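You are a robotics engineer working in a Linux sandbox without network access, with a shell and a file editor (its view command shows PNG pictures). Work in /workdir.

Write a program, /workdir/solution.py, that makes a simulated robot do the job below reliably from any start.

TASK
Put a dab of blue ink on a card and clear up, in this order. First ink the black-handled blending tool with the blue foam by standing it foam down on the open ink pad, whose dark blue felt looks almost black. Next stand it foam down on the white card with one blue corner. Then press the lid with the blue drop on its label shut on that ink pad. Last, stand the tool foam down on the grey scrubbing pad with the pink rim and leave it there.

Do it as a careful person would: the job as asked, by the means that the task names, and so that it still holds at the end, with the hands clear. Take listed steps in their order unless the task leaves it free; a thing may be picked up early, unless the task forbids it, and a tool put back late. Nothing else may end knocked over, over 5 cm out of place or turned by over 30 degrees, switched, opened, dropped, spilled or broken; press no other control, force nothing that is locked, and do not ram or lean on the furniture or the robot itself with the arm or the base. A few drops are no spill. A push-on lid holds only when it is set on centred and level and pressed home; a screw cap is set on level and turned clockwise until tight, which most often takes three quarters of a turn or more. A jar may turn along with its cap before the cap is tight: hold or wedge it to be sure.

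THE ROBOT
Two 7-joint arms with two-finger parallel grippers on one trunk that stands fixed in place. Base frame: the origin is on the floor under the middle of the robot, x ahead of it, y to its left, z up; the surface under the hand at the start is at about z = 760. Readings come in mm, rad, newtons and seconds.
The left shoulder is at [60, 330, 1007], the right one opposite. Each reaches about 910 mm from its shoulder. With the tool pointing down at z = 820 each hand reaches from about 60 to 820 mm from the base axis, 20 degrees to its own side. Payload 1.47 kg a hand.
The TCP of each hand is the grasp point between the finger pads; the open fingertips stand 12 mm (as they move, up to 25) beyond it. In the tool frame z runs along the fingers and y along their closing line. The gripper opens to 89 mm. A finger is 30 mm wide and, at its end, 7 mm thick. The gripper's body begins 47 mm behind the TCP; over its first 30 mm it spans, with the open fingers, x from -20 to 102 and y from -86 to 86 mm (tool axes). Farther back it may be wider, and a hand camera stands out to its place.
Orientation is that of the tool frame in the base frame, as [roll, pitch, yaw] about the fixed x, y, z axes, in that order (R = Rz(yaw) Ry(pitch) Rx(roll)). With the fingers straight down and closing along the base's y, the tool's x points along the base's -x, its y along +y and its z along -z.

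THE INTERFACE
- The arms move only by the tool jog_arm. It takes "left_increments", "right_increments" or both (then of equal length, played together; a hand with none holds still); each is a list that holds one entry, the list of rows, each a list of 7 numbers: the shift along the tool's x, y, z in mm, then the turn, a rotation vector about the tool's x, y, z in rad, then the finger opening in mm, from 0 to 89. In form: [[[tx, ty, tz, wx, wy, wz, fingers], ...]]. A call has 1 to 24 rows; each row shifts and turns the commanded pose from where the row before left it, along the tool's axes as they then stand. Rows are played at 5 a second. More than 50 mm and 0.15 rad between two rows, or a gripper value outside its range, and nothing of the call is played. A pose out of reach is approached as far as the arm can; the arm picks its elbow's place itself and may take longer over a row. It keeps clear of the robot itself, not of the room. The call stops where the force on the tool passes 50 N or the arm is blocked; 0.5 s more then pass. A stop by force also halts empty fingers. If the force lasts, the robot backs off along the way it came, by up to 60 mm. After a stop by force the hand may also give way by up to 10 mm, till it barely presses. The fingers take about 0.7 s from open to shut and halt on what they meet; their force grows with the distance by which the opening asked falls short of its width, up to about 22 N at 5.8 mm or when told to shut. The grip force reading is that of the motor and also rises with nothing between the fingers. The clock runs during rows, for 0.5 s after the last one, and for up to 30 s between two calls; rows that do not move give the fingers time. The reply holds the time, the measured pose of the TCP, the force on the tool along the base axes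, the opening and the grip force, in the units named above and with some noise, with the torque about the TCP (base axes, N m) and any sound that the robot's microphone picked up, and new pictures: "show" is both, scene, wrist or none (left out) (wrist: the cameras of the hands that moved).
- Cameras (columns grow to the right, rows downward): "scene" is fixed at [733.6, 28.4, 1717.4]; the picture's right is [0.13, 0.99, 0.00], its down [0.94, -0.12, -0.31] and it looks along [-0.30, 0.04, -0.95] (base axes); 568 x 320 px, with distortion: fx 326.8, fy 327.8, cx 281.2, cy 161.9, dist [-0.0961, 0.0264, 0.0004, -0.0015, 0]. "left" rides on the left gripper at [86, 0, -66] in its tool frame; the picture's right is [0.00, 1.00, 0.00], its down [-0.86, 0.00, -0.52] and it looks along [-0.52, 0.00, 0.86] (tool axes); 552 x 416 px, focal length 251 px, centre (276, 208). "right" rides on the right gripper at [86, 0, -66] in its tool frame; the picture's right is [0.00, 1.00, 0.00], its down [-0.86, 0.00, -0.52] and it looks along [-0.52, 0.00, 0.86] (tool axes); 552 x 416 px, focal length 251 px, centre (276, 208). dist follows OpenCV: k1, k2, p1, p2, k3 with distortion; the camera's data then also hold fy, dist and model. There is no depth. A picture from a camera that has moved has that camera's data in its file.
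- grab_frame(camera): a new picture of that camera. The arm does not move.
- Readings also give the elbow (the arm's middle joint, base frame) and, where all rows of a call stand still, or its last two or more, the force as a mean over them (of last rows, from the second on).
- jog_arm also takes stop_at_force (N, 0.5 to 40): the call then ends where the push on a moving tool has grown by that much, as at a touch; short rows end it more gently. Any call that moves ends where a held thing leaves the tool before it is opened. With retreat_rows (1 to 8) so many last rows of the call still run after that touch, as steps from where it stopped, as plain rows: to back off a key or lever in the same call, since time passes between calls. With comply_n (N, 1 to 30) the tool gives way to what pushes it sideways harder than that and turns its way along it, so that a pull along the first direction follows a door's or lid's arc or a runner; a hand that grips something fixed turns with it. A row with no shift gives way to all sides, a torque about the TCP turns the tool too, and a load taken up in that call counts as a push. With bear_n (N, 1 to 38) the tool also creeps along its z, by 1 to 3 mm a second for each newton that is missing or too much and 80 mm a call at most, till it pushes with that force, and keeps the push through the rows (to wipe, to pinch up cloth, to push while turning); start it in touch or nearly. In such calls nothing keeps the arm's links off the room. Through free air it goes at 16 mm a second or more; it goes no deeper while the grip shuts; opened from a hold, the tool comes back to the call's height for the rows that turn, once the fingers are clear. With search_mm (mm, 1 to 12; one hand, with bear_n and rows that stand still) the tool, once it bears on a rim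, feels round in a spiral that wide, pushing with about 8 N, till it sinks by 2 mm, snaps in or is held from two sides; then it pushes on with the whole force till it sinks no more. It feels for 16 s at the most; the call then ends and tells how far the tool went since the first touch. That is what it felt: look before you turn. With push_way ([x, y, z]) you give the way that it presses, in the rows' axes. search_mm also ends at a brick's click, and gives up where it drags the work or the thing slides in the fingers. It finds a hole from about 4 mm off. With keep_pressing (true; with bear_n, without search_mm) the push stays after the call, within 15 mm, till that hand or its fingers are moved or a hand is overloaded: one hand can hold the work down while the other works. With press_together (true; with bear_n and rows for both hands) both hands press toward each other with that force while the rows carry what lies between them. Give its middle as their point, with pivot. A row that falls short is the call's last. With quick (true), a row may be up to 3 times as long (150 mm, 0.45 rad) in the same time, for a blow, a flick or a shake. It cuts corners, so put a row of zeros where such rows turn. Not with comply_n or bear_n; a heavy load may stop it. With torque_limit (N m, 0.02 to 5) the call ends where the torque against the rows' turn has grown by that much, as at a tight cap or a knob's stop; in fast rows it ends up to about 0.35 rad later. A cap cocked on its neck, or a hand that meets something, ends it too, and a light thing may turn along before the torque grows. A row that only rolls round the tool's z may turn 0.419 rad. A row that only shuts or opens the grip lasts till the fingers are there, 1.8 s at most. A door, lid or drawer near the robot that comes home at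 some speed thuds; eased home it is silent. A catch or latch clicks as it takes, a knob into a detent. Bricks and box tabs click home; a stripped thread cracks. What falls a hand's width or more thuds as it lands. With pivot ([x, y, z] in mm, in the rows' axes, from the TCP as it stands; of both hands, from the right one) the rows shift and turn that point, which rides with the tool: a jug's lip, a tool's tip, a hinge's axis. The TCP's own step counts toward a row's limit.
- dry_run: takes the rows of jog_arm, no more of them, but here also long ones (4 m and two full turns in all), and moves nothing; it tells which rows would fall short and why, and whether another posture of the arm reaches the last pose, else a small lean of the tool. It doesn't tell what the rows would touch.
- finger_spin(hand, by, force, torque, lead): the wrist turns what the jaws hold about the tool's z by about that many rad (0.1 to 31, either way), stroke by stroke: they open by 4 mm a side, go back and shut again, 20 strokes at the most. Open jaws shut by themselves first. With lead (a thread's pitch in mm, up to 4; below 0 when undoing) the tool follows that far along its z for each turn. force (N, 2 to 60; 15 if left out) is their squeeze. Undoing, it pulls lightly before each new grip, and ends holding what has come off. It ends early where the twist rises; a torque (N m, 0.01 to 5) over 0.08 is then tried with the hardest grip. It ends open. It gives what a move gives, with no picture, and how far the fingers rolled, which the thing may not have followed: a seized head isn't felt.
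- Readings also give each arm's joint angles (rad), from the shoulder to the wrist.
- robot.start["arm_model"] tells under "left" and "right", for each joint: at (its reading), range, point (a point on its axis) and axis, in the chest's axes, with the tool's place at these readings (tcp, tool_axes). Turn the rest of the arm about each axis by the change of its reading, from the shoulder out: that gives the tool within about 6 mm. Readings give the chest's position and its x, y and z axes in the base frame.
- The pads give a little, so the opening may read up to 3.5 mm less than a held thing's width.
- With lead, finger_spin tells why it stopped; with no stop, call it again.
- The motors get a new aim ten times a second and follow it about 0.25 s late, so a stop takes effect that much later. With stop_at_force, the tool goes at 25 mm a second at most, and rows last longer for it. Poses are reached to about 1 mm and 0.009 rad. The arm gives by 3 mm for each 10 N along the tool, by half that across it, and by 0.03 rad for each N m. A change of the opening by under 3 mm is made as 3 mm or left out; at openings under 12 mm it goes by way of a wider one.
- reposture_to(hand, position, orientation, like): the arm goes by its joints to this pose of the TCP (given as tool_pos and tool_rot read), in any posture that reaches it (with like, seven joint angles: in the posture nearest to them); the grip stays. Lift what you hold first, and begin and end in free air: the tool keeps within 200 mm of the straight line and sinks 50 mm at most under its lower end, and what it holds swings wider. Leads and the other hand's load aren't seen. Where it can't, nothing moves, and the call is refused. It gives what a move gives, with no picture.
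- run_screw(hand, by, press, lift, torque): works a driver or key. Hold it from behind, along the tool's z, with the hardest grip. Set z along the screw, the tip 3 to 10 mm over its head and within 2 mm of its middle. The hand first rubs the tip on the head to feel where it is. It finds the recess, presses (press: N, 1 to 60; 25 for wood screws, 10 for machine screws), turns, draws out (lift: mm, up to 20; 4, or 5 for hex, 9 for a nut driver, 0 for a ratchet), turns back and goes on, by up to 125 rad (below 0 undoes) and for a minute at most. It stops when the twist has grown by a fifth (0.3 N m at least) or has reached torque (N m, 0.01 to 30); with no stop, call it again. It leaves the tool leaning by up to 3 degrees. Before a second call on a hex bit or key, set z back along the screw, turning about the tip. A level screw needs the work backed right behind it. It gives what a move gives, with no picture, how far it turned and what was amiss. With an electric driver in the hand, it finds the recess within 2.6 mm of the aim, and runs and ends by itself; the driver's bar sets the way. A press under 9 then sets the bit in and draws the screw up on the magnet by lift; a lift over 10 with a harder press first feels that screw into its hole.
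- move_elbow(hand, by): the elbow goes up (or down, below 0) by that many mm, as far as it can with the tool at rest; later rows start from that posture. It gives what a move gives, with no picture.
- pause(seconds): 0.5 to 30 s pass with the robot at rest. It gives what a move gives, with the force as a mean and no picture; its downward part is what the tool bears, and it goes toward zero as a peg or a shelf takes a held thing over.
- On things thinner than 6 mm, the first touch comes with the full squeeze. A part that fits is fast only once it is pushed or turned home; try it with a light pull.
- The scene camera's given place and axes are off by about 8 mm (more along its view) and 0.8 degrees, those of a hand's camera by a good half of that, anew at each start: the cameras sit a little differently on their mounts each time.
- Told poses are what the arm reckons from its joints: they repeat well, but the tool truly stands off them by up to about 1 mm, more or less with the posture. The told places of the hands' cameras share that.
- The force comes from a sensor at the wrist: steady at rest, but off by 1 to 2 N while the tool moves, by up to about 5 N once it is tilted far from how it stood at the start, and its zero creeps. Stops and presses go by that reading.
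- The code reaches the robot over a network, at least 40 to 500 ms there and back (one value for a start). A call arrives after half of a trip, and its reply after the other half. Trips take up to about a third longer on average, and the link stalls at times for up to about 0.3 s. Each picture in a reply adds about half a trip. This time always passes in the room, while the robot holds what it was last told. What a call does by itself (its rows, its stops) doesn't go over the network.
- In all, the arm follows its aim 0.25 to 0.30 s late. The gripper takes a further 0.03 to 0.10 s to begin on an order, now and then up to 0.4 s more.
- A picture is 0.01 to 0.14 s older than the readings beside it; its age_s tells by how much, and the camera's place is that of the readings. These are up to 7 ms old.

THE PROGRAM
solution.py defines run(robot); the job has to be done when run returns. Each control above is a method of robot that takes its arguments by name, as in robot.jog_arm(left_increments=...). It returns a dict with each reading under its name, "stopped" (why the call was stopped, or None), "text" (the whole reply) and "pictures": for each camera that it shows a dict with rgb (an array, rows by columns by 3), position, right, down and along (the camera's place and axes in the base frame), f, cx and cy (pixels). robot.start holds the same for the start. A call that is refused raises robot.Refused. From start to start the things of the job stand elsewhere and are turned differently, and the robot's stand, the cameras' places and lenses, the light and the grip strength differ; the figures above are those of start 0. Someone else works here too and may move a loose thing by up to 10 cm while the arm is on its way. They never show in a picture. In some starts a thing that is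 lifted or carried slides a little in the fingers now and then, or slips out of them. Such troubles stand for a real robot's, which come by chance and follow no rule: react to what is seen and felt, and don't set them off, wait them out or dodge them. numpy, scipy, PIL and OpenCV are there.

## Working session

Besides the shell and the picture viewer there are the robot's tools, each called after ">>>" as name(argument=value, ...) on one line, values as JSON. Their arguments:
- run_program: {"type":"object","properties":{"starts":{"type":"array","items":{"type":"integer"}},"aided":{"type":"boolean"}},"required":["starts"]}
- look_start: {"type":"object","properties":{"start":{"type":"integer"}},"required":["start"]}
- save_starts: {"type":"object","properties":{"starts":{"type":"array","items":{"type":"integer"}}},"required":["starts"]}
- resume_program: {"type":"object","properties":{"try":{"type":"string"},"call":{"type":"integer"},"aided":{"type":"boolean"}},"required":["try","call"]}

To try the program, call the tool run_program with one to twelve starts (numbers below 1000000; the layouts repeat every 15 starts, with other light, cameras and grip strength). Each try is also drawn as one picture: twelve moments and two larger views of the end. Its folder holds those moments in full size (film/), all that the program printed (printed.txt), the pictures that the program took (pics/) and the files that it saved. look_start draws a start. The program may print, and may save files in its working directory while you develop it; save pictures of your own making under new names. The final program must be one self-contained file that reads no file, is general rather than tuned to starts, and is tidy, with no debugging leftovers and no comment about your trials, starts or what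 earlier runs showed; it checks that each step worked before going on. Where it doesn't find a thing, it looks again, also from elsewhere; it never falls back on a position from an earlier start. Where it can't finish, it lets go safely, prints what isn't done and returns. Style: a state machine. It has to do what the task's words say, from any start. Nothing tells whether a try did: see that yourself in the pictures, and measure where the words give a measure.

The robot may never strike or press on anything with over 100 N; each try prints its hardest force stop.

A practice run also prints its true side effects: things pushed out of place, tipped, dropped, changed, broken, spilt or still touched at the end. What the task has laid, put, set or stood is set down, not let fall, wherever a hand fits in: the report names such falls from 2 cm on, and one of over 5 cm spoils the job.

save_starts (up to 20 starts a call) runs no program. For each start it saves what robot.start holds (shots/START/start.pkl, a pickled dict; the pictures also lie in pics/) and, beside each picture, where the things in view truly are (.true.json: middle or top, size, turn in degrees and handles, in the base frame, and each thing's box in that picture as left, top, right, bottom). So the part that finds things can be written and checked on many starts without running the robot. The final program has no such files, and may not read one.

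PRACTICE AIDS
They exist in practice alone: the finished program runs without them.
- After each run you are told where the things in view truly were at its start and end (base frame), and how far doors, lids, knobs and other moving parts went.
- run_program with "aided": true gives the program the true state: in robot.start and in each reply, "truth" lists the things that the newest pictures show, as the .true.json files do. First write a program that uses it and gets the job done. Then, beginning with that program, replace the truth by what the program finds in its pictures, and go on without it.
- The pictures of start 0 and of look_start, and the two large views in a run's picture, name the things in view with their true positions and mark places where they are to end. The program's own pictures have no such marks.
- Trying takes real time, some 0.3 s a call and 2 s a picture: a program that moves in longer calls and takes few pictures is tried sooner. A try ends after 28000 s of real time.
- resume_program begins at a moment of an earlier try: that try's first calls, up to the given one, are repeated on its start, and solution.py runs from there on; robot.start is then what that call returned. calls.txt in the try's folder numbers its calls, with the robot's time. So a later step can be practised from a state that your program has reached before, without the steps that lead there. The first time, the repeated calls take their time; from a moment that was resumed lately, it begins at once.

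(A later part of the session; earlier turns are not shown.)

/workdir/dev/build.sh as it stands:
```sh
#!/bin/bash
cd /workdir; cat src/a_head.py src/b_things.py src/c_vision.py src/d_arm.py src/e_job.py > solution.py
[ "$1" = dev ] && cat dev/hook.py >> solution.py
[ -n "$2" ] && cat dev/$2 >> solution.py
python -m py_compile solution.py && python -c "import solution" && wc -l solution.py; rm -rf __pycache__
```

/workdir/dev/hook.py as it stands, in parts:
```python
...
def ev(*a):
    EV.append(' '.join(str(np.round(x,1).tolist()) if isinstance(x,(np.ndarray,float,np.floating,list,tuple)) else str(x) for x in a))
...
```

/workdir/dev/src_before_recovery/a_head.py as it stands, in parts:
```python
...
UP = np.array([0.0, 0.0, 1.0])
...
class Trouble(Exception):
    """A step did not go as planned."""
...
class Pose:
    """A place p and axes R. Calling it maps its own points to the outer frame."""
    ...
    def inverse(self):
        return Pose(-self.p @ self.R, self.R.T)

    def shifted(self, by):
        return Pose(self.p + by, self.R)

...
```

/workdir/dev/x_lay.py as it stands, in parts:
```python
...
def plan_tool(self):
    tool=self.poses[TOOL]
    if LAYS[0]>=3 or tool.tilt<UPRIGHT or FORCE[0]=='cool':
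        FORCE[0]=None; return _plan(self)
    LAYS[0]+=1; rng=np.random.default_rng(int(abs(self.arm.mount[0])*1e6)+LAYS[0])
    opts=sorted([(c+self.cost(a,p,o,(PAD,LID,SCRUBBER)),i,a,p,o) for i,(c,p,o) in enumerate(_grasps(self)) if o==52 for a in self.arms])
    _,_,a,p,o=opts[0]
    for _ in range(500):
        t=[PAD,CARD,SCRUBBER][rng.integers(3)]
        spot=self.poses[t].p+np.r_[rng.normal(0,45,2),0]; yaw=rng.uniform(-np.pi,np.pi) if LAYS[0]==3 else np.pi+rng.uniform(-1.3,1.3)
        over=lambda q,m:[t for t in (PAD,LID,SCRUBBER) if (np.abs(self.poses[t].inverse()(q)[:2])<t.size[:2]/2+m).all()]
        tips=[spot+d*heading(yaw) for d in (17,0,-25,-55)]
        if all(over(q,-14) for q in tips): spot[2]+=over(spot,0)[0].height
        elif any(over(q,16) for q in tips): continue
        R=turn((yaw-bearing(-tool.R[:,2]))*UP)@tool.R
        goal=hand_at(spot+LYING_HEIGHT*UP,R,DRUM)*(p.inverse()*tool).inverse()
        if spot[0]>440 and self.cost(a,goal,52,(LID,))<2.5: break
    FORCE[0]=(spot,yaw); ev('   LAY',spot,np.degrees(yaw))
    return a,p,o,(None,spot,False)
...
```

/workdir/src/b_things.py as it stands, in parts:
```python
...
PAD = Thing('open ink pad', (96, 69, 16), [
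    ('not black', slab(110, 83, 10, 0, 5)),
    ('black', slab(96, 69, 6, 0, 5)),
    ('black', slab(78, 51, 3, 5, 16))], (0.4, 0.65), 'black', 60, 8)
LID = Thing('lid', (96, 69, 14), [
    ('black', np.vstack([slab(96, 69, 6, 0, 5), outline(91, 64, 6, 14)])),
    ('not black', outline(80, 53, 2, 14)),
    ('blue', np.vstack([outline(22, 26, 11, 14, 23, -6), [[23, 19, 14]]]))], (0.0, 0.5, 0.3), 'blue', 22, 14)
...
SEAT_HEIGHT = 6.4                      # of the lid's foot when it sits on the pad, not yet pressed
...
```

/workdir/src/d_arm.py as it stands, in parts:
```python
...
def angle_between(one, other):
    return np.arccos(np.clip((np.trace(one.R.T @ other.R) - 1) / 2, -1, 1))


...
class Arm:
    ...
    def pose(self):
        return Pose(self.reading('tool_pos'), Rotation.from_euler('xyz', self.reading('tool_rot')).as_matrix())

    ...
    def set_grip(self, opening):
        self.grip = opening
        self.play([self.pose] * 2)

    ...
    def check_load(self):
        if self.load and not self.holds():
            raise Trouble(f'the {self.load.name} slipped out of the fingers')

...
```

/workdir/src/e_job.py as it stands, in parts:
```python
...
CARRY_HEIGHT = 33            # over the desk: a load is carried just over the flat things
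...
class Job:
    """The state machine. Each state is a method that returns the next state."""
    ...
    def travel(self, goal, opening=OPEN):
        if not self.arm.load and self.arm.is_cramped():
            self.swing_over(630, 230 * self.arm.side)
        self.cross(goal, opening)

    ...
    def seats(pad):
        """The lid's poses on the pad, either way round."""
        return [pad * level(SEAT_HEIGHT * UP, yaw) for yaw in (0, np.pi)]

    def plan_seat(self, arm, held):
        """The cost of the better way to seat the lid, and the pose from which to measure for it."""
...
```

```bash
cd /workdir && sed -n 331,620p src/e_job.py
```

```text
        if TOOL in self.poses and thing is not TOOL:
            view.hide(TOOL.body, self.poses[TOOL])
        return view

    def look_at(self, thing, spot, distance, unlike=None):
        """A view of the spot, by the working hand if that reaches: from above, or else unlike a given view."""
        spot = np.r_[spot[:2], self.desk]
        side = (0, 30, -30)[self.misses % 3]      # after a miss, from another side
        options = []
        for arm, yaw, lean in itertools.product(self.arms, range(-60, 61, 30), (5, 22, 31, 40, 50, 60)):
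            pose = arm.aimed_at(spot, distance, arm.direction(spot) + rad(yaw), rad(lean))
            along = (pose * arm.lens).R[:, 2]
            too_low = self.desk + LOOK_HEIGHT - pose(arm.points())[:, 2].min()
            pose = pose.shifted(along / along[2] * max(0, too_low))
            if unlike is None or along @ unlike.eye.R[:, 2] < np.cos(rad(24)):
                cost = arm.strain(pose) + abs(lean - 31) / 20 + abs(yaw - side) / 30 + 3 * (arm is not self.arm)
                options.append((cost, arm, pose))
        cost, arm, pose = min(options, key=lambda option: option[0])
        if np.isfinite(cost):
            self.use(arm)
            self.travel(pose)
        return self.look(thing)

    def find(self, thing, distance=250):
        """Look for a thing where it was, then from higher up, then all over the desk."""
        last = self.poses.get(thing)
        lookouts = [(spot, 400) for spot in LOOKOUTS]
        if last:
            lookouts.sort(key=lambda lookout: norm(lookout[0] - last.p[:2]))
            lookouts = [(last.p, distance), (last.p - [30, 0, 0], 380)] + lookouts
        for spot, height in lookouts:
            view = self.look_at(thing, spot, height)
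            pose = search(view, thing, self.desk, last)
            if pose and height > distance:
                view = self.look_at(thing, pose.p, distance)
                pose = search(view, thing, self.desk, pose)
            if pose:
                self.poses[thing] = pose
                return view
        raise Trouble(f'the {thing.name} is nowhere to be seen')

    def follow(self, view, thing):
        """Bring a flat thing's pose up to date from a view. Tells whether the view shows it."""
        last = self.poses[thing]
        matcher = Matcher(thing, [view], last.p)
        pose = matcher.refine(last, SLIDE)
        shift = norm(pose.p - last.p)
        if shift > 25 or not matcher.accepts(pose, 0.3 if shift < 8 else 0.45):
            pose = search(view, thing, self.desk, last)
        if pose:
            self.poses[thing] = pose
        return pose is not None

    def find_tool(self):
        """Measure the tool in two views from above. Gives the last view, with the tool left out."""
        self.use(self.arm_for(TOOL))
        for _ in range(3):
            first = self.find(TOOL, 240)
            rough = self.poses[TOOL]
            matcher = Matcher(TOOL, [first, self.look_at(TOOL, rough.p, 240, first)], rough.p)
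            ray = (first.eye.p - rough.p) / (first.eye.p - rough.p)[2]
            pose = max((rough.shifted(z * ray) for z in range(-16, 21, 4)), key=matcher.score)
            pose = matcher.refine(pose, tool_ways(pose))
            if matcher.accepts(pose, 0.5):
                self.poses[TOOL], self.tool_in_doubt = pose, False
                first.hide(TOOL.body, pose)
                return first
            self.misses += 1
        raise Trouble('the tool could not be measured')

    def find_lid(self):
        self.use(self.arm_for(LID))
        for distance in (210, 240, 280):
            view = self.find(LID, distance)
            if self.trace_lid(view):
                return self.poses[LID]
            self.misses += 1
        raise Trouble('the lid could not be measured')

    def measure_pad(self):
        """The exact pose of the open pad, from a view that also shows the lid in the hand."""
        for _ in range(4):
            self.check_lid_grip()
            before = self.poses[PAD]
            plan = self.plan_seat(self.arm, self.arm.held)
            if plan is None:
                raise Trouble('the ink pad is out of reach')
            self.travel(plan[1])
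            self.check_lid_grip()
            view = self.look(PAD)
            if not self.follow(view, PAD):
                raise Trouble('the ink pad is not where it was')
            pad = trace(view, PAD, self.poses[PAD], FLAT_DOUBT)
            if pad and norm(pad.p - before.p) < 12 and abs(pad.p[2] - self.desk) < 4:
                return pad
        raise Trouble('the ink pad could not be measured')

    def trace_lid(self, view):
        """Bring the lid's pose up to date from a view. Tells whether it is still about where it was."""
        last = self.poses[LID]
        pose = trace(view, LID, last, FREE_DOUBT)
        if pose and pose.p[2] < self.desk + 2.5:
            pose = level(np.r_[pose.p[:2], self.desk], pose.yaw)
        if pose:
            self.poses[LID] = pose
        return pose is not None and norm((pose.p - last.p)[:2]) < 10

    def lid_still_there(self, view):
        if not self.trace_lid(view):
            raise Trouble('the lid is not where it was')
        return self.poses[LID]

    def stands_on(self, target):
        tool = self.poses[TOOL]
        foot = self.poses[target].inverse()(tool.p)
        room = (FELT if target is PAD else target.size[:2]) / 2 - 12
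        return tool.tilt < UPRIGHT and all(np.abs(foot[:2]) < room) and abs(foot[2] - target.height) < 7

    # ---- planning

    def arm_for(self, thing):
        """The arm that is nearer to a thing; for the tool, also to where it has to go."""
        places = [self.poses[t].p for t in (thing, self.todo[0] if thing is TOOL else PAD) if t in self.poses]
        if not places:
            return self.arm
        return min(self.arms, key=lambda arm: max(norm(p - arm.shoulder) for p in places) - 90 * (arm is self.arm))

    def touches(self, points, thing):
        if thing not in self.poses:
            return False
        own = self.poses[thing].inverse()(points) - thing.middle
        if thing is TOOL:      # its handle is slim, and it is kept well clear of
            radius = np.where(own[:, 2] < -5, 24, 18)
            return bool(((norm(own[:, :2], axis=1) < radius) & (np.abs(own[:, 2]) < TOOL.height / 2 + 8)).any())
        return bool((np.abs(own) < thing.size / 2 + 2).all(1).any())

    def cost(self, arm, pose, opening, beside):
        """How awkward a pose is for the arm, and how near it brings the hand to the things beside."""
        strain = arm.strain(pose)
        if not np.isfinite(strain):
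            return strain
        fingers, body = (pose(points) for points in hand_points(opening))
        if body[:, 2].min() < self.desk + 21 or any(self.touches(body, thing) for thing in beside):
            return np.inf
        if TOOL in beside and self.touches(fingers, TOOL):
            return np.inf
        return (strain + 4 * sum(self.touches(fingers, thing) for thing in beside)
                + 5 * sum(norm(pose.p - place) < 10 for place in self.blocked))

    def spot_on(self, target):
        """Where the tool is to stand: in the middle, but on the card a little away from the lid's work."""
        pose = self.poses[target]
        if target is not CARD:
            return pose([0, 0, target.height])
        others = [self.poses[thing].p for thing in (PAD, LID) if thing in self.poses]
        spots = [pose([x, y, CARD.height]) for x in range(-12, 13, 4) for y in range(-12, 13, 4)]
        return min(spots, key=lambda s: norm(s - pose.p) + sum(3 * max(0, 160 - norm(s - p)) for p in others))

    def free_spot(self, near):
        """A roomy place on the bare desk that both arms reach well, not far from near."""
        points = DESK_GRID.reshape(-1, 3) + (self.desk - TOLD_DESK) * UP
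        room = 4 * cv2.distanceTransform(np.uint8(self.bare), cv2.DIST_L2, 5).ravel()
        for thing, pose in self.poses.items():
            beyond = np.abs(pose.inverse()(points) - thing.middle) - thing.size / 2
            room = np.minimum(room, norm(np.maximum(beyond, 0), axis=1))
        cost = norm(points - [570, 0, self.desk], axis=1) + 0.5 * norm(points - near, axis=1) - 8 * np.minimum(room, 80)
        return points[cost.argmin()]

    def spots_aside(self):
        """Where the tool would leave room for the lid's work: on the card if possible."""
        tool, lid = self.poses[TOOL], self.poses[LID]
        spots = [self.poses[CARD]([x, y, CARD.height]) for x in (-48, 0, 48) for y in (-32, 32)]
        spots.sort(key=lambda spot: -norm(spot - lid.p))
        found = []
        for spot in spots[:3] + [self.free_spot(2 * tool.p - lid.p)]:
            self.poses[TOOL] = level(spot)
            if self.plan_lid():
                found.append(spot)
        self.poses[TOOL] = tool
        return found

    def tool_grasps(self):
        """The ways to take the tool as it stands or lies: (cost, pose of the hand, opening)."""
        tool = self.poses[TOOL]
        if tool.tilt < UPRIGHT:
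            for yaw, lean in itertools.product(range(-120, 121, 15), (0, 12, 24, 36)):
                yield lean / 20, hand_at(tool(BULB), attitude(rad(yaw), rad(lean)), [0, 0, 3]), 64
            return
        foam_side = bearing(-tool.R[:, 2])
        for lean in (52, 46, 58):      # by the bulb, so aslant that the tool can be stood up
            corner = np.r_[tool(BULB)[:2], max(tool(BULB)[2] - 8, self.desk + 1.5)] + 1.5 * heading(foam_side)
            yield abs(lean - 52) / 6, hand_at(corner, attitude(foam_side, rad(lean)), finger_corner(18)), 40
        for yaw, lean in itertools.product((foam_side, foam_side + np.pi), (0, 12, 24, 36)):      # by the drum
            yield 2 + lean / 20, hand_at(tool(DRUM), attitude(yaw, rad(lean)), [-lean / 8, 0, 16]), 52

    def plan_rest(self, arm, hand, held, spot, upright, turn_cost=0.7):
        """The cost and the hand's pose of the best way to set its load down, or None for the pose.

        The load is set upright, or else the tool is laid with its foam ahead.
        """
        load = hand * held
        if upright:
            rests = [Pose(spot, turn(rad(spin) * UP) @ turn(-swing_to(load.R[:, 2])) @ load.R)
                     for spin in range(0, 360, 8)]
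        else:
            turns = [turn((rad(yaw) - bearing(-load.R[:, 2])) * UP) @ load.R for yaw in range(-45, 46, 15)]
            rests = [hand_at(spot + LYING_HEIGHT * UP, R, DRUM) for R in turns]
        opening, beside = (OPEN, (PAD, TOOL, SCRUBBER)) if arm.load is LID else (40, (PAD, LID, SCRUBBER))
        poses = [rest * held.inverse() for rest in rests]
        costs = [self.cost(arm, pose, opening, beside) + turn_cost * angle_between(pose, hand) for pose in poses]
        return min(costs), poses[np.argmin(costs)] if np.isfinite(min(costs)) else None

    def plan_tool(self):
        """Choose arm, grasp, opening and errand: straight to the tool's place, or else by way of a free spot."""
        tool, target = self.poses[TOOL], self.todo[0]
        if target is LID:
            errands = [(None, spot, True) for spot in self.spots_aside()]
        else:
            errands = [(target, self.spot_on(target), True)]
        if errands:
            errands += [(None, self.free_spot(tool.p), upright) for upright in (True, False)]
        options = [(cost + self.cost(arm, pose, opening, (PAD, LID, SCRUBBER)) + (arm is not self.arm),
                    arm, pose, opening) for cost, pose, opening in self.tool_grasps() for arm in self.arms]
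        options = sorted((option for option in options if np.isfinite(option[0])), key=lambda option: option[0])
        for errand in errands:
            least, plan = np.inf, None
            for cost, arm, pose, opening in options:
                if cost < least:
                    cost += self.plan_rest(arm, pose, pose.inverse() * tool, *errand[1:])[0]
                if cost < least:
                    least, plan = cost, (arm, pose, opening, errand)
            if plan:
                return plan
        raise Trouble('there is no way to get the tool where it has to go')

    @staticmethod
    def seats(pad):
        """The lid's poses on the pad, either way round."""
        return [pad * level(SEAT_HEIGHT * UP, yaw) for yaw in (0, np.pi)]

    def plan_seat(self, arm, held):
        """The cost of the better way to seat the lid, and the pose from which to measure for it."""
        options = []
        for lid, back in itertools.product(self.seats(self.poses[PAD]), (70, 50)):
            seat = lid * held.inverse()
            ahead = heading(swing_and_twist(seat.R)[1])
            lookout = seat.shifted((CARRY_HEIGHT - SEAT_HEIGHT) * UP - back * ahead)
            cost = self.cost(arm, seat, OPEN, (TOOL,)) + self.cost(arm, lookout, 70, (TOOL,)) - back / 40
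            if np.isfinite(cost) and not self.touches((lookout * held)(LID.body[0]), TOOL):
                options.append((cost, lookout))
        return min(options, key=lambda option: option[0], default=None)

    def lid_grasps(self, rolls):
        """The ways to take the lid across its width, with the hand rolled by these angles: (cost, arm, pose)."""
        for yaw, lean, shift, roll in itertools.product((0, np.pi), (15, 24, 33, 42, 50), (0, 15, 30, -15), rad(rolls)):
            middle = Pose([-shift, 0, LID_OPENING / 2 * abs(roll)], turn([roll, 0, 0]))
            pose = self.poses[LID] * level([0, 0, 0], yaw) * middle * hand_at(
                np.zeros(3), attitude(0, rad(lean)), finger_corner(69))
            for arm in self.arms:
                cost = self.cost(arm, pose, LID_OPENING, (TOOL, PAD, SCRUBBER))
                if np.isfinite(cost):
                    yield cost + abs(lean - 20) / 12 + abs(shift) / 12 + 20 * abs(roll), arm, pose

    def plan_lid(self):
        """The arm and the grasp to seat the lid with, or else at least to move it to a better place; or None."""
        options = []
        for cost, arm, pose in self.lid_grasps([0]):
            seat = self.plan_seat(arm, pose.inverse() * self.poses[LID])
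            if seat:
                options.append((cost + seat[0], arm, pose))
        if not options and not self.lid_laid_aside:
            options = list(self.lid_grasps([0, -7, 7]))
        return min(options, key=lambda option: option[0])[1:] if options else None

    def plan_press(self):
        top = self.poses[LID](LID.height * UP)
        options = []
        for arm, yaw, lean in itertools.product(self.arms, range(-120, 121, 20), (0, 15, 30)):
            pose = hand_at(top, attitude(rad(yaw), rad(lean)), finger_corner(0) * [bool(lean), 1, 1])
            options.append((self.cost(arm, pose, OPEN, (TOOL,)) + lean / 10 + 2 * (arm is not self.arm), arm, pose))
        cost, arm, pose = min(options, key=lambda option: option[0])
        if not np.isfinite(cost):
            raise Trouble('there is no way to press the lid')
        return arm, pose


def run(robot):
    Job(robot).run()
```

```bash
cd /workdir && sed -i 's/if o==52 for a in self.arms\])/if o==52 for a in self.arms],key=lambda o:o[0])/' dev/x_lay.py && dev/build.sh dev x_lay.py && cat dev/ev.sh && ls
```

```text
1486 solution.py
#!/bin/bash
# ev.sh RUN FROMPATTERN N
sed -n "/$2/,\$p" /workdir/runs/$1/events.txt | sed 's/jog_arm STOP stopped in row [0-9]* ([a-z ]*): the force on the tool changed.*along as t*h*/touch/; s/blending tool/tool/; s/open ink pad/pad/; s/ \[\] / /' | cut -c1-${W:-170} | head -${3:-60}
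dev
pics
runs
shots
solution.py
src
start0
```

>>> run_program(starts=[3], aided=true)

```text
start 3: the program ran to its end; ended at 331 s after 166 calls; force stops 0; side effects: none; picture: runs/024_start3/film.png
truly, at the start (base frame, mm): blending tool for blue ink middle [703.0, -106.0, 773.0], turned -84.0 degrees; blue ink pad middle [645.0, 119.0, 768.0], turned -163.0 degrees; white card with a blue corner middle [689.0, -24.0, 761.0], its own corners [[620.0, 31.0, 760.0], [619.0, -77.0, 760.0], [759.0, -78.0, 760.0], [759.0, 30.0, 760.0]], 100% lying open; stamp scrubbing pad middle [570.0, -329.0, 767.0], turned 46.0 degrees; blue foam pad middle [742.0, -101.0, 779.0], turned -84.0 degrees; ink roller middle [667.0, -470.0, 767.0], turned -90.0 degrees; blue ink pad lid middle [784.0, 151.0, 767.0], turned -64.0 degrees; cream card middle [670.0, 465.0, 761.0], its own corners [[602.0, 521.0, 760.0], [598.0, 413.0, 760.0], [738.0, 408.0, 760.0], [742.0, 516.0, 760.0]], 100% lying open; rubber roller middle [734.0, -470.0, 776.0], turned to 1.8 degrees (shut 0.0, open 360.0)
truly, at the end (base frame, mm): blending tool for blue ink middle [645.0, 120.0, 818.0], turned 83.0 degrees; blue ink pad middle [645.0, 119.0, 768.0], turned -163.0 degrees; white card with a blue corner middle [689.0, -24.0, 761.0], its own corners [[620.0, 31.0, 760.0], [619.0, -77.0, 760.0], [759.0, -78.0, 760.0], [759.0, 30.0, 760.0]], 100% lying open; stamp scrubbing pad middle [570.0, -329.0, 767.0], turned 46.0 degrees; ink roller middle [667.0, -470.0, 767.0], turned -90.0 degrees; craft heat tool middle [696.0, -585.0, 785.0], turned -90.0 degrees; cream card middle [670.0, 465.0, 761.0], its own corners [[602.0, 521.0, 760.0], [598.0, 413.0, 760.0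], [738.0, 408.0, 760.0], [742.0, 516.0, 760.0]], 100% lying open; rubber roller middle [734.0, -470.0, 776.0], turned to 1.8 degrees (shut 0.0, open 360.0)
truly, parts that move: rubber roller turns from 0 (shut) to 360 (open) degrees: 1.8 at the start, 1.8 to 1.8 on the way, 1.8 at the end; heat tool switch turns from -12 (shut) to 12 (open) degrees: -12 at the start, -12 to -12 on the way, -12 at the end
Done: stand the tool on the ink pad
All done.
calls 166 pics 44 time 330.7 cpu 26
```

```bash
cd /workdir && dev/ev.sh 024_start3 inspect_tool 120
```

```text
inspect_tool r call 33 t 78.8 pic 12
   two views tool [744.5, -100.7, 780.3] tilt 100.9 err [-0.4, -0.1, 0.9] 2.3 truetilt 99
take_tool r call 42 t 103.6 pic 15
   LAY [679.2, -81.6, 760.0] 248.9
   before grasp tool [744.4, -100.6, 780.3] tilt 100.9 err [-0.6, 0.0, 0.9] 2.2 truetilt 99
   gripped right 30.4 yaw,lean [7.2, 12.0] off [0.6, -0.2, 0.7]
place_tool r call 47 t 113.1 pic 16
   in hand tool NONE
   call 52 touch [679.8, -79.9, 794.1] F [0.4, 0.0, 0.3] T [-40.0, 20.0, 10.0] open 30.4
   release at [673.5, -96.7, 780.6] tilt 100.8 yaw,lean [-111.4, 11.8] F [0.4, 0.0, 0.3] rel pad 
inspect_tool r call 54 t 126.9 pic 17
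   two views tool [676.5, -97.1, 780.6] tilt 99.5 err [0.4, 0.7, 1.1] 1.3 truetilt 98
take_tool r call 62 t 140.3 pic 20
   before grasp tool [676.3, -96.3, 780.6] tilt 99.5 err [0.3, 1.5, 1.1] 1.4 truetilt 98
   gripped right 31.2 yaw,lean [69.4, 0.0] off [-0.9, 0.2, 0.6]
place_tool r call 68 t 151.5 pic 21
   in hand tool [552.3, -17.9, 811.1] tilt 101.7 err [0.3, 0.2, 0.6] 2.9 truetilt 98
      slid [-1.7, -0.6, 0.8] [-0.1, -2.2, 0.8]
   call 73 touch [539.0, -3.3, 794.4] F [0.4, 0.2, 0.0] T [-30.0, 60.0, 10.0] open 30.7
   release at [552.3, -15.9, 779.8] tilt 101.7 yaw,lean [135.2, 0.0] F [0.4, 0.2, 0.0] rel pad 
inspect_tool r call 75 t 163.9 pic 22
   two views tool [552.3, -13.2, 780.0] tilt 100.4 err [0.2, 2.9, 0.5] 1.5 truetilt 99
take_tool l call 84 t 178.3 pic 25
   LAY [627.8, 228.7, 760.0] 234.9
   before grasp tool [552.4, -13.6, 780.0] tilt 100.4 err [0.3, 2.5, 0.5] 1.5 truetilt 99
   gripped left 30.7 yaw,lean [-45.2, 0.0] off [0.7, -0.0, 0.7]
place_tool l call 89 t 187.9 pic 26
   in hand tool [621.1, 217.3, 809.8] tilt 97.8 err [1.8, 2.7, -0.6] 0.0 truetilt 98
      slid [-3.6, -0.0, 2.2] [-0.1, -2.5, -0.2]
   call 94 touch [626.1, 224.9, 793.5] F [-0.1, -0.2, 0.5] T [30.0, -30.0, 0.0] open 30.7
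   release at [618.5, 214.9, 777.6] tilt 97.9 yaw,lean [-125.7, 0.5] F [-0.1, -0.2, 0.5] rel pad 
inspect_tool l call 96 t 200.5 pic 27
   two views tool [617.9, 214.0, 779.3] tilt 100.4 err [0.6, 2.4, -0.2] 1.8 truetilt 99
take_tool l call 104 t 213.8 pic 30
   before grasp tool [618.8, 214.5, 779.3] tilt 100.4 err [1.5, 2.9, -0.2] 1.8 truetilt 99
   gripped left 30.7 yaw,lean [-125.3, 0.0] off [0.2, 0.8, 0.9]
place_tool l call 109 t 225.5 pic 31
   in hand tool [552.6, 9.0, 810.3] tilt 99.3 err [-0.5, 4.1, -1.2] 0.7 truetilt 99
      slid [-1.4, 1.1, 1.3] [0.1, -1.4, 0.5]
   call 114 touch [541.1, 20.0, 792.9] F [-0.2, -0.1, 0.6] T [40.0, -10.0, 0.0] open 30.7
   release at [552.0, 8.3, 777.8] tilt 98.9 yaw,lean [-44.8, 0.2] F [-0.2, -0.1, 0.6] rel pad 
inspect_tool l call 116 t 238.5 pic 32
   two views tool [555.4, 7.8, 779.1] tilt 100.1 err [0.4, 3.0, -0.4] 1.8 truetilt 99
take_tool l call 122 t 246.8 pic 35
   LAY [666.7, -26.2, 760.0] 83.2
   before grasp tool [555.0, 7.7, 779.1] tilt 100.1 err [-0.1, 2.8, -0.4] 1.5 truetilt 99
   gripped left 30.7 yaw,lean [-45.2, 0.0] off [-0.0, 0.3, -0.2]
place_tool l call 127 t 256.5 pic 36
   in hand tool NONE
   call 132 touch [666.7, -26.5, 791.6] F [-0.2, 0.1, 1.1] T [0.0, -10.0, 0.0] open 30.7
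   release at [668.8, -9.7, 778.8] tilt 100.0 yaw,lean [83.4, 0.3] F [-0.2, 0.1, 1.1] rel pad 
inspect_tool l call 134 t 270.7 pic 37
   two views tool [671.0, -8.9, 779.2] tilt 100.3 err [-0.5, 2.2, -0.3] 2.5 truetilt 99
take_tool l call 141 t 283.0 pic 40
   before grasp tool [671.3, -9.9, 779.2] tilt 100.3 err [-0.1, 1.2, -0.3] 1.9 truetilt 99
   gripped right 17.3 yaw,lean [82.4, 52.0] off [-0.1, 0.1, -0.2]
place_tool r call 149 t 300.2 pic 41
   in hand tool [647.3, 119.1, 792.9] tilt 1.5 err [1.2, 0.2, -0.1] 3.2 truetilt 2
      slid [-1.4, -0.2, 0.7] [0.4, 1.3, -0.5]
   follow pad [645.6, 119.1, 760.0] tilt 0.0 err [0.6, 0.1, 0.0] -2.0 truetilt 0
   call 155 touch [621.7, 127.1, 847.1] F [1.7, 0.3, 1.8] T [-10.0, 210.0, -80.0] open 17.3
   release at [647.1, 119.6, 775.7] tilt 0.3 yaw,lean [162.3, 49.7] F [1.7, 0.3, 1.8] rel pad 
inspect_tool r call 157 t 316.0 pic 42
   two views tool [644.6, 121.7, 775.6] tilt 0.1 err [-0.4, 1.7, -0.4] 0.0 truetilt 0
   follow pad [645.0, 120.7, 760.0] tilt 0.0 err [-0.0, 1.7, 0.0] 0.2 truetilt 0
>>> Done: stand the tool on the ink pad
finish l call 164 t 327.6 pic 44
>>> All done.
```

View /workdir/runs/024_start3/film.png

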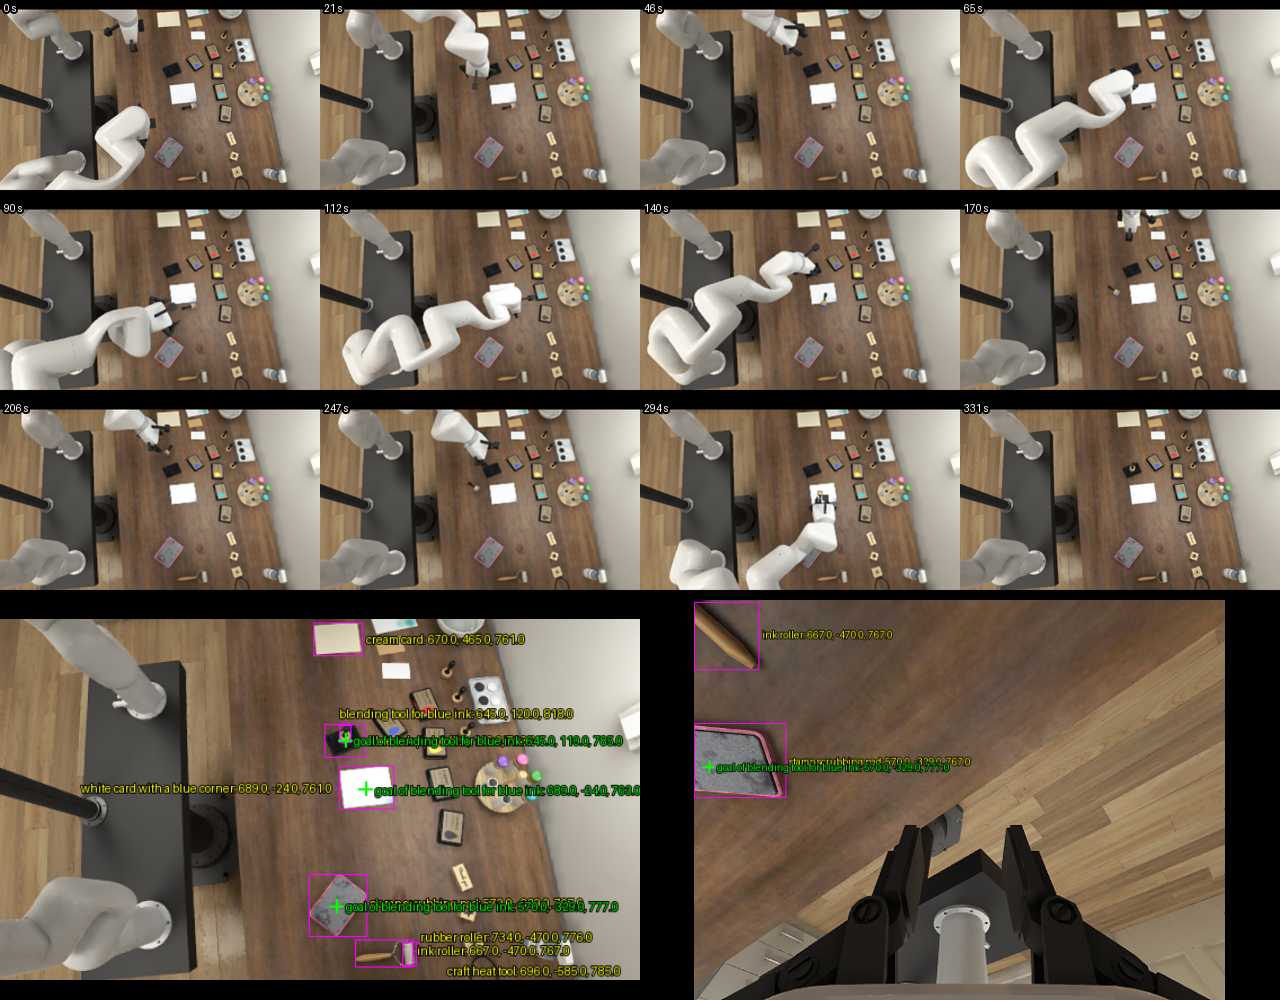

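>>> run_program(starts=[1,5,8,12], aided=true)

```text
start 1: the program ran to its end; ended at 270 s after 133 calls; force stops 0; side effects: none; picture: runs/025_start1/film.png
truly, at the start (base frame, mm): blending tool for blue ink middle [653.0, -56.0, 773.0], turned -84.0 degrees; blue ink pad middle [645.0, 158.0, 768.0], turned -59.0 degrees; white card with a blue corner middle [639.0, 27.0, 761.0], its own corners [[570.0, 81.0, 760.0], [569.0, -27.0, 760.0], [709.0, -28.0, 760.0], [709.0, 80.0, 760.0]], 100% lying open; stamp scrubbing pad middle [630.0, -244.0, 767.0], turned 73.0 degrees; blue foam pad middle [692.0, -51.0, 779.0], turned -84.0 degrees; ink roller middle [617.0, -420.0, 767.0], turned -90.0 degrees; blue ink pad lid middle [734.0, 201.0, 767.0], turned -64.0 degrees; rubber roller middle [685.0, -420.0, 776.0], turned to 1.8 degrees (shut 0.0, open 360.0)
truly, at the end (base frame, mm): blending tool for blue ink middle [647.0, 159.0, 818.0], turned 90.0 degrees; blue ink pad middle [645.0, 158.0, 768.0], turned -59.0 degrees; white card with a blue corner middle [639.0, 27.0, 761.0], its own corners [[570.0, 81.0, 760.0], [569.0, -27.0, 760.0], [709.0, -27.0, 760.0], [709.0, 81.0, 760.0]], 100% lying open; stamp scrubbing pad middle [630.0, -244.0, 767.0], turned 73.0 degrees; cream card middle [620.0, 515.0, 761.0], its own corners [[552.0, 571.0, 760.0], [548.0, 463.0, 760.0], [688.0, 459.0, 760.0], [692.0, 567.0, 760.0]], 100% lying open; craft heat tool middle [646.0, -535.0, 785.0], turned -90.0 degrees; stamping platform lid middle [628.0, 730.0, 773.0], turned to -0.5 degrees (shut 0.0, open 171.0); stamping platform middle [631.0, 730.0, 769.0], turned -90.0 degrees; ink roller middle [617.0, -420.0, 767.0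], turned -90.0 degrees; rubber roller middle [685.0, -420.0, 776.0], turned to 1.8 degrees (shut 0.0, open 360.0)
truly, parts that move: rubber roller turns from 0 (shut) to 360 (open) degrees: 1.8 at the start, 1.8 to 1.8 on the way, 1.8 at the end; heat tool switch turns from -12 (shut) to 12 (open) degrees: -12 at the start, -12 to -12 on the way, -12 at the end; stamping platform lid turns from 0 (shut) to 171 (open) degrees: -0.5 at the start, -0.5 to -0.5 on the way, -0.5 at the end
Done: stand the tool on the ink pad
All done.
calls 133 pics 34 time 270.0 cpu 19

start 5: the program ran to its end; ended at 210 s after 86 calls; force stops 0; side effects: none; picture: runs/025_start5/film.png
truly, at the start (base frame, mm): blending tool for blue ink middle [703.0, -106.0, 773.0], turned -84.0 degrees; blue ink pad middle [588.0, 119.0, 768.0], turned -48.0 degrees; white card with a blue corner middle [689.0, -24.0, 761.0], its own corners [[620.0, 31.0, 760.0], [619.0, -77.0, 760.0], [759.0, -78.0, 760.0], [759.0, 30.0, 760.0]], 100% lying open; stamp scrubbing pad middle [477.0, -239.0, 767.0], turned 93.0 degrees; blue foam pad middle [742.0, -101.0, 779.0], turned -84.0 degrees; ink roller middle [667.0, -470.0, 767.0], turned -90.0 degrees
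truly, at the end (base frame, mm): blending tool for blue ink middle [588.0, 119.0, 818.0], turned -155.0 degrees; blue ink pad middle [588.0, 119.0, 768.0], turned -48.0 degrees; white card with a blue corner middle [689.0, -24.0, 761.0], its own corners [[620.0, 31.0, 760.0], [619.0, -77.0, 760.0], [759.0, -78.0, 760.0], [759.0, 30.0, 760.0]], 100% lying open; stamp scrubbing pad middle [477.0, -239.0, 767.0], turned 93.0 degrees; ink roller middle [667.0, -470.0, 767.0], turned -90.0 degrees; cream card middle [670.0, 465.0, 761.0], its own corners [[602.0, 521.0, 760.0], [598.0, 413.0, 760.0], [738.0, 408.0, 760.0], [742.0, 516.0, 760.0]], 100% lying open; rubber roller middle [734.0, -470.0, 776.0], turned to 1.8 degrees (shut 0.0, open 360.0)
truly, parts that move: heat tool switch turns from -12 (shut) to 12 (open) degrees: -12 at the start, -12 to -12 on the way, -12 at the end; rubber roller turns from 0 (shut) to 360 (open) degrees: 1.8 at the start, 1.8 to 1.8 on the way, 1.8 at the end; stamping platform lid turns from 0 (shut) to 171 (open) degrees: -0.5 at the start, -0.5 to -0.5 on the way, -0.5 at the end
Done: stand the tool on the ink pad
All done.
calls 86 pics 24 time 209.8 cpu 16

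start 8: the program ran to its end; ended at 308 s after 164 calls; force stops 0; side effects: none; picture: runs/025_start8/film.png
truly, at the start (base frame, mm): blending tool for blue ink middle [753.0, -106.0, 773.0], turned -84.0 degrees; blue ink pad middle [698.0, 98.0, 768.0], turned 51.0 degrees; white card with a blue corner middle [739.0, -24.0, 761.0], its own corners [[670.0, 31.0, 760.0], [669.0, -77.0, 760.0], [809.0, -78.0, 760.0], [809.0, 30.0, 760.0]], 100% lying open; stamp scrubbing pad middle [517.0, -241.0, 767.0], turned 21.0 degrees; ink roller middle [717.0, -470.0, 767.0], turned -90.0 degrees; blue foam pad middle [792.0, -101.0, 779.0], turned -84.0 degrees; rubber roller middle [784.0, -470.0, 776.0], turned to 1.8 degrees (shut 0.0, open 360.0)
truly, at the end (base frame, mm): blending tool for blue ink middle [697.0, 98.0, 818.0], turned 96.0 degrees; blue ink pad middle [697.0, 98.0, 768.0], turned 51.0 degrees; white card with a blue corner middle [739.0, -24.0, 761.0], its own corners [[669.0, 30.0, 760.0], [669.0, -78.0, 760.0], [809.0, -78.0, 760.0], [809.0, 30.0, 760.0]], 100% lying open; stamp scrubbing pad middle [517.0, -241.0, 767.0], turned 21.0 degrees; embosser lever middle [717.0, -790.0, 875.0], turned to -0.0 degrees (shut 0.0, open 33.0); ink roller middle [717.0, -470.0, 767.0], turned -90.0 degrees; stamping platform lid middle [728.0, 680.0, 773.0], turned to -0.5 degrees (shut 0.0, open 171.0); stamping platform middle [731.0, 680.0, 769.0], turned -90.0 degrees; craft heat tool middle [746.0, -585.0, 785.0], turned -90.0 degrees; cream card middle [720.0, 465.0, 761.0], its own corners [[652.0, 521.0, 760.0], [648.0, 413.0, 760.0], [788.0, 408.0, 760.0], [792.0, 516.0, 760.0]], 100% lying open; heat tool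 switch middle [805.0, -586.0, 815.0], turned to -12.0 degrees (shut -12.0, open 12.0)
truly, parts that move: rubber roller turns from 0 (shut) to 360 (open) degrees: 1.8 at the start, 1.8 to 1.8 on the way, 1.8 at the end; embosser lever turns from 0 (shut) to 33 (open) degrees: -0 at the start, -0 to -0 on the way, -0 at the end; heat tool switch turns from -12 (shut) to 12 (open) degrees: -12 at the start, -12 to -12 on the way, -12 at the end; stamping platform lid turns from 0 (shut) to 171 (open) degrees: -0.5 at the start, -0.5 to -0.5 on the way, -0.5 at the end
Done: stand the tool on the ink pad
All done.
calls 164 pics 45 time 308.1 cpu 21

start 12: the program ran to its end; ended at 354 s after 172 calls; force stops 0; side effects: none; picture: runs/025_start12/film.png
truly, at the start (base frame, mm): blending tool for blue ink middle [653.0, -106.0, 773.0], turned -84.0 degrees; blue ink pad middle [614.0, 126.0, 768.0], turned 163.0 degrees; white card with a blue corner middle [639.0, -24.0, 761.0], its own corners [[570.0, 31.0, 760.0], [569.0, -77.0, 760.0], [709.0, -78.0, 760.0], [709.0, 30.0, 760.0]], 100% lying open; stamp scrubbing pad middle [570.0, -350.0, 767.0], turned 171.0 degrees; ink roller middle [617.0, -470.0, 767.0], turned -90.0 degrees; rubber roller middle [684.0, -470.0, 776.0], turned to 1.8 degrees (shut 0.0, open 360.0); blue foam pad middle [692.0, -101.0, 779.0], turned -84.0 degrees; rubber stamp middle [855.0, -300.0, 772.0], turned -76.0 degrees; star stamp middle [855.0, -390.0, 772.0], turned -117.0 degrees; heat tool switch middle [705.0, -586.0, 815.0], turned to -12.0 degrees (shut -12.0, open 12.0); craft heat tool middle [646.0, -585.0, 785.0], turned -90.0 degrees; black ink pad lid middle [854.0, -165.0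, 772.0], turned -106.0 degrees; blue ink pad lid middle [734.0, 151.0, 767.0], turned -64.0 degrees; black ink pad middle [854.0, -165.0, 768.0], turned -106.0 degrees; flower stamp middle [855.0, -470.0, 772.0], turned -80.0 degrees; cream card middle [620.0, 465.0, 761.0], its own corners [[552.0, 521.0, 760.0], [548.0, 413.0, 760.0], [688.0, 408.0, 760.0], [692.0, 516.0, 760.0]], 100% lying open
truly, at the end (base frame, mm): blending tool for blue ink middle [614.0, 126.0, 818.0], turned 179.0 degrees; blue ink pad middle [614.0, 126.0, 768.0], turned 163.0 degrees; white card with a blue corner middle [640.0, -23.0, 761.0], its own corners [[570.0, 31.0, 760.0], [569.0, -77.0, 760.0], [709.0, -78.0, 760.0], [710.0, 30.0, 760.0]], 100% lying open; stamp scrubbing pad middle [570.0, -350.0, 767.0], turned 171.0 degrees; ink roller middle [617.0, -470.0, 767.0], turned -90.0 degrees; craft heat tool middle [646.0, -585.0, 785.0], turned -90.0 degrees; cream card middle [620.0, 465.0, 761.0], its own corners [[552.0, 521.0, 760.0], [548.0, 413.0, 760.0], [688.0, 408.0, 760.0], [692.0, 516.0, 760.0]], 100% lying open; rubber roller middle [684.0, -470.0, 776.0], turned to 1.8 degrees (shut 0.0, open 360.0)
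truly, parts that move: rubber roller turns from 0 (shut) to 360 (open) degrees: 1.8 at the start, 1.8 to 1.8 on the way, 1.8 at the end; heat tool switch turns from -12 (shut) to 12 (open) degrees: -12 at the start, -12 to -12 on the way, -12 at the end
Done: stand the tool on the ink pad
All done.
calls 172 pics 44 time 353.5 cpu 20
```

```bash
cd /workdir && for s in 1 5 8 12; do echo == $s; grep -E "LAY|gripped|>>>|two views" runs/025_start$s/events.txt | cut -c1-120 | sed 's/blending tool/tool/'; done
```

```text
== 1
   two views tool [693.8, -50.5, 781.1] tilt 102.2 err [-1.1, 0.1, 1.6] 3.5 truetilt 99
   LAY [635.4, 6.1, 760.0] 132.5
   gripped right 31.0 yaw,lean [7.7, 0.0] off [-0.0, 0.3, 0.4]
   two views tool [626.3, 19.9, 779.5] tilt 100.4 err [1.4, 0.7, 0.0] 2.6 truetilt 99
   gripped left 30.2 yaw,lean [-48.5, 0.0] off [0.6, 0.4, -0.0]
   two views tool [500.8, 14.4, 781.4] tilt 102.0 err [0.7, -0.7, 2.0] 3.3 truetilt 99
   LAY [616.7, -17.5, 760.0] 106.9
   gripped right 31.0 yaw,lean [45.0, 0.0] off [0.3, 0.1, 0.1]
   two views tool [611.5, -5.2, 780.3] tilt 100.6 err [0.5, -0.0, 0.9] 1.9 truetilt 99
   gripped right 17.6 yaw,lean [107.2, 52.0] off [0.5, 0.2, 0.4]
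   two views tool [647.5, 158.6, 776.6] tilt 0.3 err [0.5, -0.4, 0.6] 0.3 truetilt 0
>>> Done: stand the tool on the ink pad
>>> All done.
== 5
   two views tool [742.8, -100.6, 778.6] tilt 101.0 err [-2.1, 0.0, -0.8] 2.3 truetilt 99
   LAY [482.7, -247.3, 774.0] 247.6
   gripped right 30.4 yaw,lean [7.5, 12.0] off [0.0, 0.1, -0.5]
   two views tool [475.4, -264.4, 794.8] tilt 99.1 err [-0.5, 0.3, 1.3] 0.6 truetilt 99
   gripped right 17.6 yaw,lean [-112.9, 52.0] off [-0.2, -0.5, -0.3]
   two views tool [588.8, 118.2, 776.3] tilt 0.2 err [0.8, -0.8, 0.3] 0.8 truetilt 0
>>> Done: stand the tool on the ink pad
>>> All done.
== 8
   two views tool [794.1, -101.1, 781.3] tilt 101.5 err [-0.8, -0.5, 1.9] 2.8 truetilt 99
   LAY [684.6, -4.8, 760.0] 118.5
   gripped right 30.8 yaw,lean [7.0, 24.0] off [-0.3, 0.5, 0.0]
   two views tool [676.9, 7.8, 783.9] tilt 103.2 err [-0.6, 0.2, 4.4] 4.6 truetilt 98
   gripped right 30.8 yaw,lean [118.8, 0.0] off [0.5, -0.1, 0.2]
   two views tool [584.2, 15.6, 781.1] tilt 100.3 err [-0.9, 0.5, 1.6] 2.1 truetilt 99
   LAY [626.0, 49.2, 760.0] 142.3
   gripped right 30.8 yaw,lean [46.0, 0.0] off [-0.5, 0.4, -0.3]
   two views tool [609.5, 61.8, 781.5] tilt 102.2 err [-0.2, -0.0, 2.0] 3.5 truetilt 99
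   gripped right 30.8 yaw,lean [141.3, 0.0] off [0.7, -0.3, 0.4]
   two views tool [562.3, -5.3, 781.8] tilt 101.0 err [0.3, -0.4, 2.3] 2.6 truetilt 99
   LAY [448.9, -157.3, 760.0] 40.3
   gripped right 30.8 yaw,lean [44.9, 0.0] off [-0.2, -0.2, 0.7]
   two views tool [460.2, -147.7, 780.9] tilt 100.2 err [-1.1, 0.4, 1.5] 2.0 truetilt 99
   gripped right 17.6 yaw,lean [40.8, 52.0] off [0.2, -0.5, 0.3]
   two views tool [697.4, 98.5, 777.2] tilt 0.6 err [0.4, 0.5, 1.2] 0.6 truetilt 0
>>> Done: stand the tool on the ink pad
>>> All done.
== 12
   two views tool [694.3, -101.2, 780.9] tilt 100.5 err [-0.7, -0.6, 1.4] 1.9 truetilt 99
   LAY [624.9, 52.9, 760.0] 169.4
   gripped right 30.5 yaw,lean [7.4, 0.0] off [0.5, 0.5, 0.2]
   two views tool [605.7, 55.0, 780.0] tilt 101.0 err [0.6, -1.5, 0.5] 2.2 truetilt 99
   gripped left 30.8 yaw,lean [-10.0, 0.0] off [-0.1, -0.4, 0.3]
   two views tool [499.9, 22.7, 779.7] tilt 100.8 err [0.8, -1.5, 0.2] 2.5 truetilt 99
   LAY [606.8, 16.3, 760.0] 150.3
   gripped right 30.5 yaw,lean [45.5, 0.0] off [0.6, 1.3, 0.5]
   two views tool [590.8, 23.6, 780.3] tilt 103.0 err [0.3, -1.0, 0.9] 4.1 truetilt 99
   gripped left 30.5 yaw,lean [-31.1, 0.0] off [0.1, -0.3, 0.7]
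   two views tool [499.8, 18.9, 779.2] tilt 100.3 err [-0.4, -1.1, -0.3] 1.7 truetilt 99
   LAY [613.4, -22.1, 760.0] -62.2
   gripped right 30.8 yaw,lean [45.0, 0.0] off [-0.7, 0.8, -0.2]
   two views tool [620.2, -37.0, 781.5] tilt 100.9 err [-0.2, -0.3, 2.0] 2.1 truetilt 99
   gripped left 17.6 yaw,lean [-62.7, 52.0] off [0.6, 0.2, -0.1]
   two views tool [614.8, 124.4, 777.2] tilt 0.1 err [0.8, -1.6, 1.2] 0.4 truetilt 0
>>> Done: stand the tool on the ink pad
>>> All done.
```

```bash
cd /workdir && cat dev/x_lid.py; cat dev/x_drop.py; cat > dev/x_ldrop.py <<'EOF'


# ---- let the lid fall on its way, twice, and recover
_seat=Job.seat_lid; DROPS=[0]
def seat_lid(self):
    arm=self.arm
    if DROPS[0]>=2: return _seat(self)
    DROPS[0]+=1; rng=np.random.default_rng(int(abs(arm.mount[0])*1e6)+DROPS[0])
    plan=self.plan_seat(arm,arm.held)
    if plan is None: return _seat(self)
    seat=min(self.seats(self.poses[PAD]),key=lambda s:angle_between(s,plan[1]*arm.held))*arm.held.inverse()
    seat=seat.shifted((CARRY_HEIGHT-SEAT_HEIGHT)*UP)
    a,b=[(arm.pose.shifted(CARRY_HEIGHT*UP),plan[1]),(plan[1],seat)][rng.integers(2)]
    way=arm.way(a,b,arm.held(LID.middle)); i=rng.uniform(0,len(way)-1); k=int(i)
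    goal=Pose(way[k].p+(i-k)*(way[k+1].p-way[k].p)+np.r_[rng.normal(0,10,2),0],way[k].R)
    self.travel(goal)
    ev('   DROP at',(arm.pose*arm.held).p,'rel pad',self.poses[PAD].inverse()((arm.pose*arm.held).p))
    arm.set_grip(89); arm.set_grip(0); arm.check_load()
    raise Trouble('still held')
seat_lid.__name__='seat_lid'
Job.seat_lid=seat_lid
EOF
dev/build.sh dev x_ldrop.py
```

```text
_ns=Job.next_step
def ns(self):
    if self.todo and self.todo[0] is PAD: self.todo[:]=[LID]
    return _ns(self)
ns.__name__='next_step'
Job.next_step=ns


# ---- deliberate drops of the tool, once in each step
_place=Job.place_tool
DROPPED=set()
def place_tool(self):
    arm=self.arm; target=self.errand[0]
    if target is None or target in DROPPED: return _place(self)
    DROPPED.add(target)
    rng=np.random.default_rng(int(abs(self.arm.mount[0])*1e6)+len(DROPPED))
    here=(arm.pose*arm.held).p
    for _ in range(3000):
        p=here+rng.uniform(0.2,1.05)*(self.poses[target].p-here)+np.r_[rng.normal(0,20,2),0]; p[2]=self.desk+30
        rest=self.plan_rest(arm,arm.pose,arm.held,p,True) if _%50==0 else rest
        if rest is None: continue
        tool=rest*arm.held; fall=heading(rng.uniform(-np.pi,np.pi))
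        goal=tool.nudged(np.r_[0,0,0,np.cross(UP,fall)*rad(42)],np.zeros(3))*arm.held.inverse()
        goal=Pose(goal(arm.held.p),turn(rng.uniform(-1.5,1.5)*UP)@goal.R)*Pose(-arm.held.p)
        if self.cost(arm,goal,40,(PAD,LID,SCRUBBER))<3: break
    self.travel(goal)
    arm.set_grip(45); arm.play([arm.pose]*3); arm.rise(60); arm.set_grip(0)
    ev('   DROPPED at',(goal*arm.held).p,'toward',np.degrees(bearing((goal*arm.held).R[:,2])))
    arm.check_load()
    return _place(self)
Job.place_tool=place_tool
_ns=Job.next_step
def next_step(self):
    if self.todo and self.todo[0] is LID: self.todo.pop(0); self.tries=0
    return _ns(self)
Job.next_step=next_step
1468 solution.py
```

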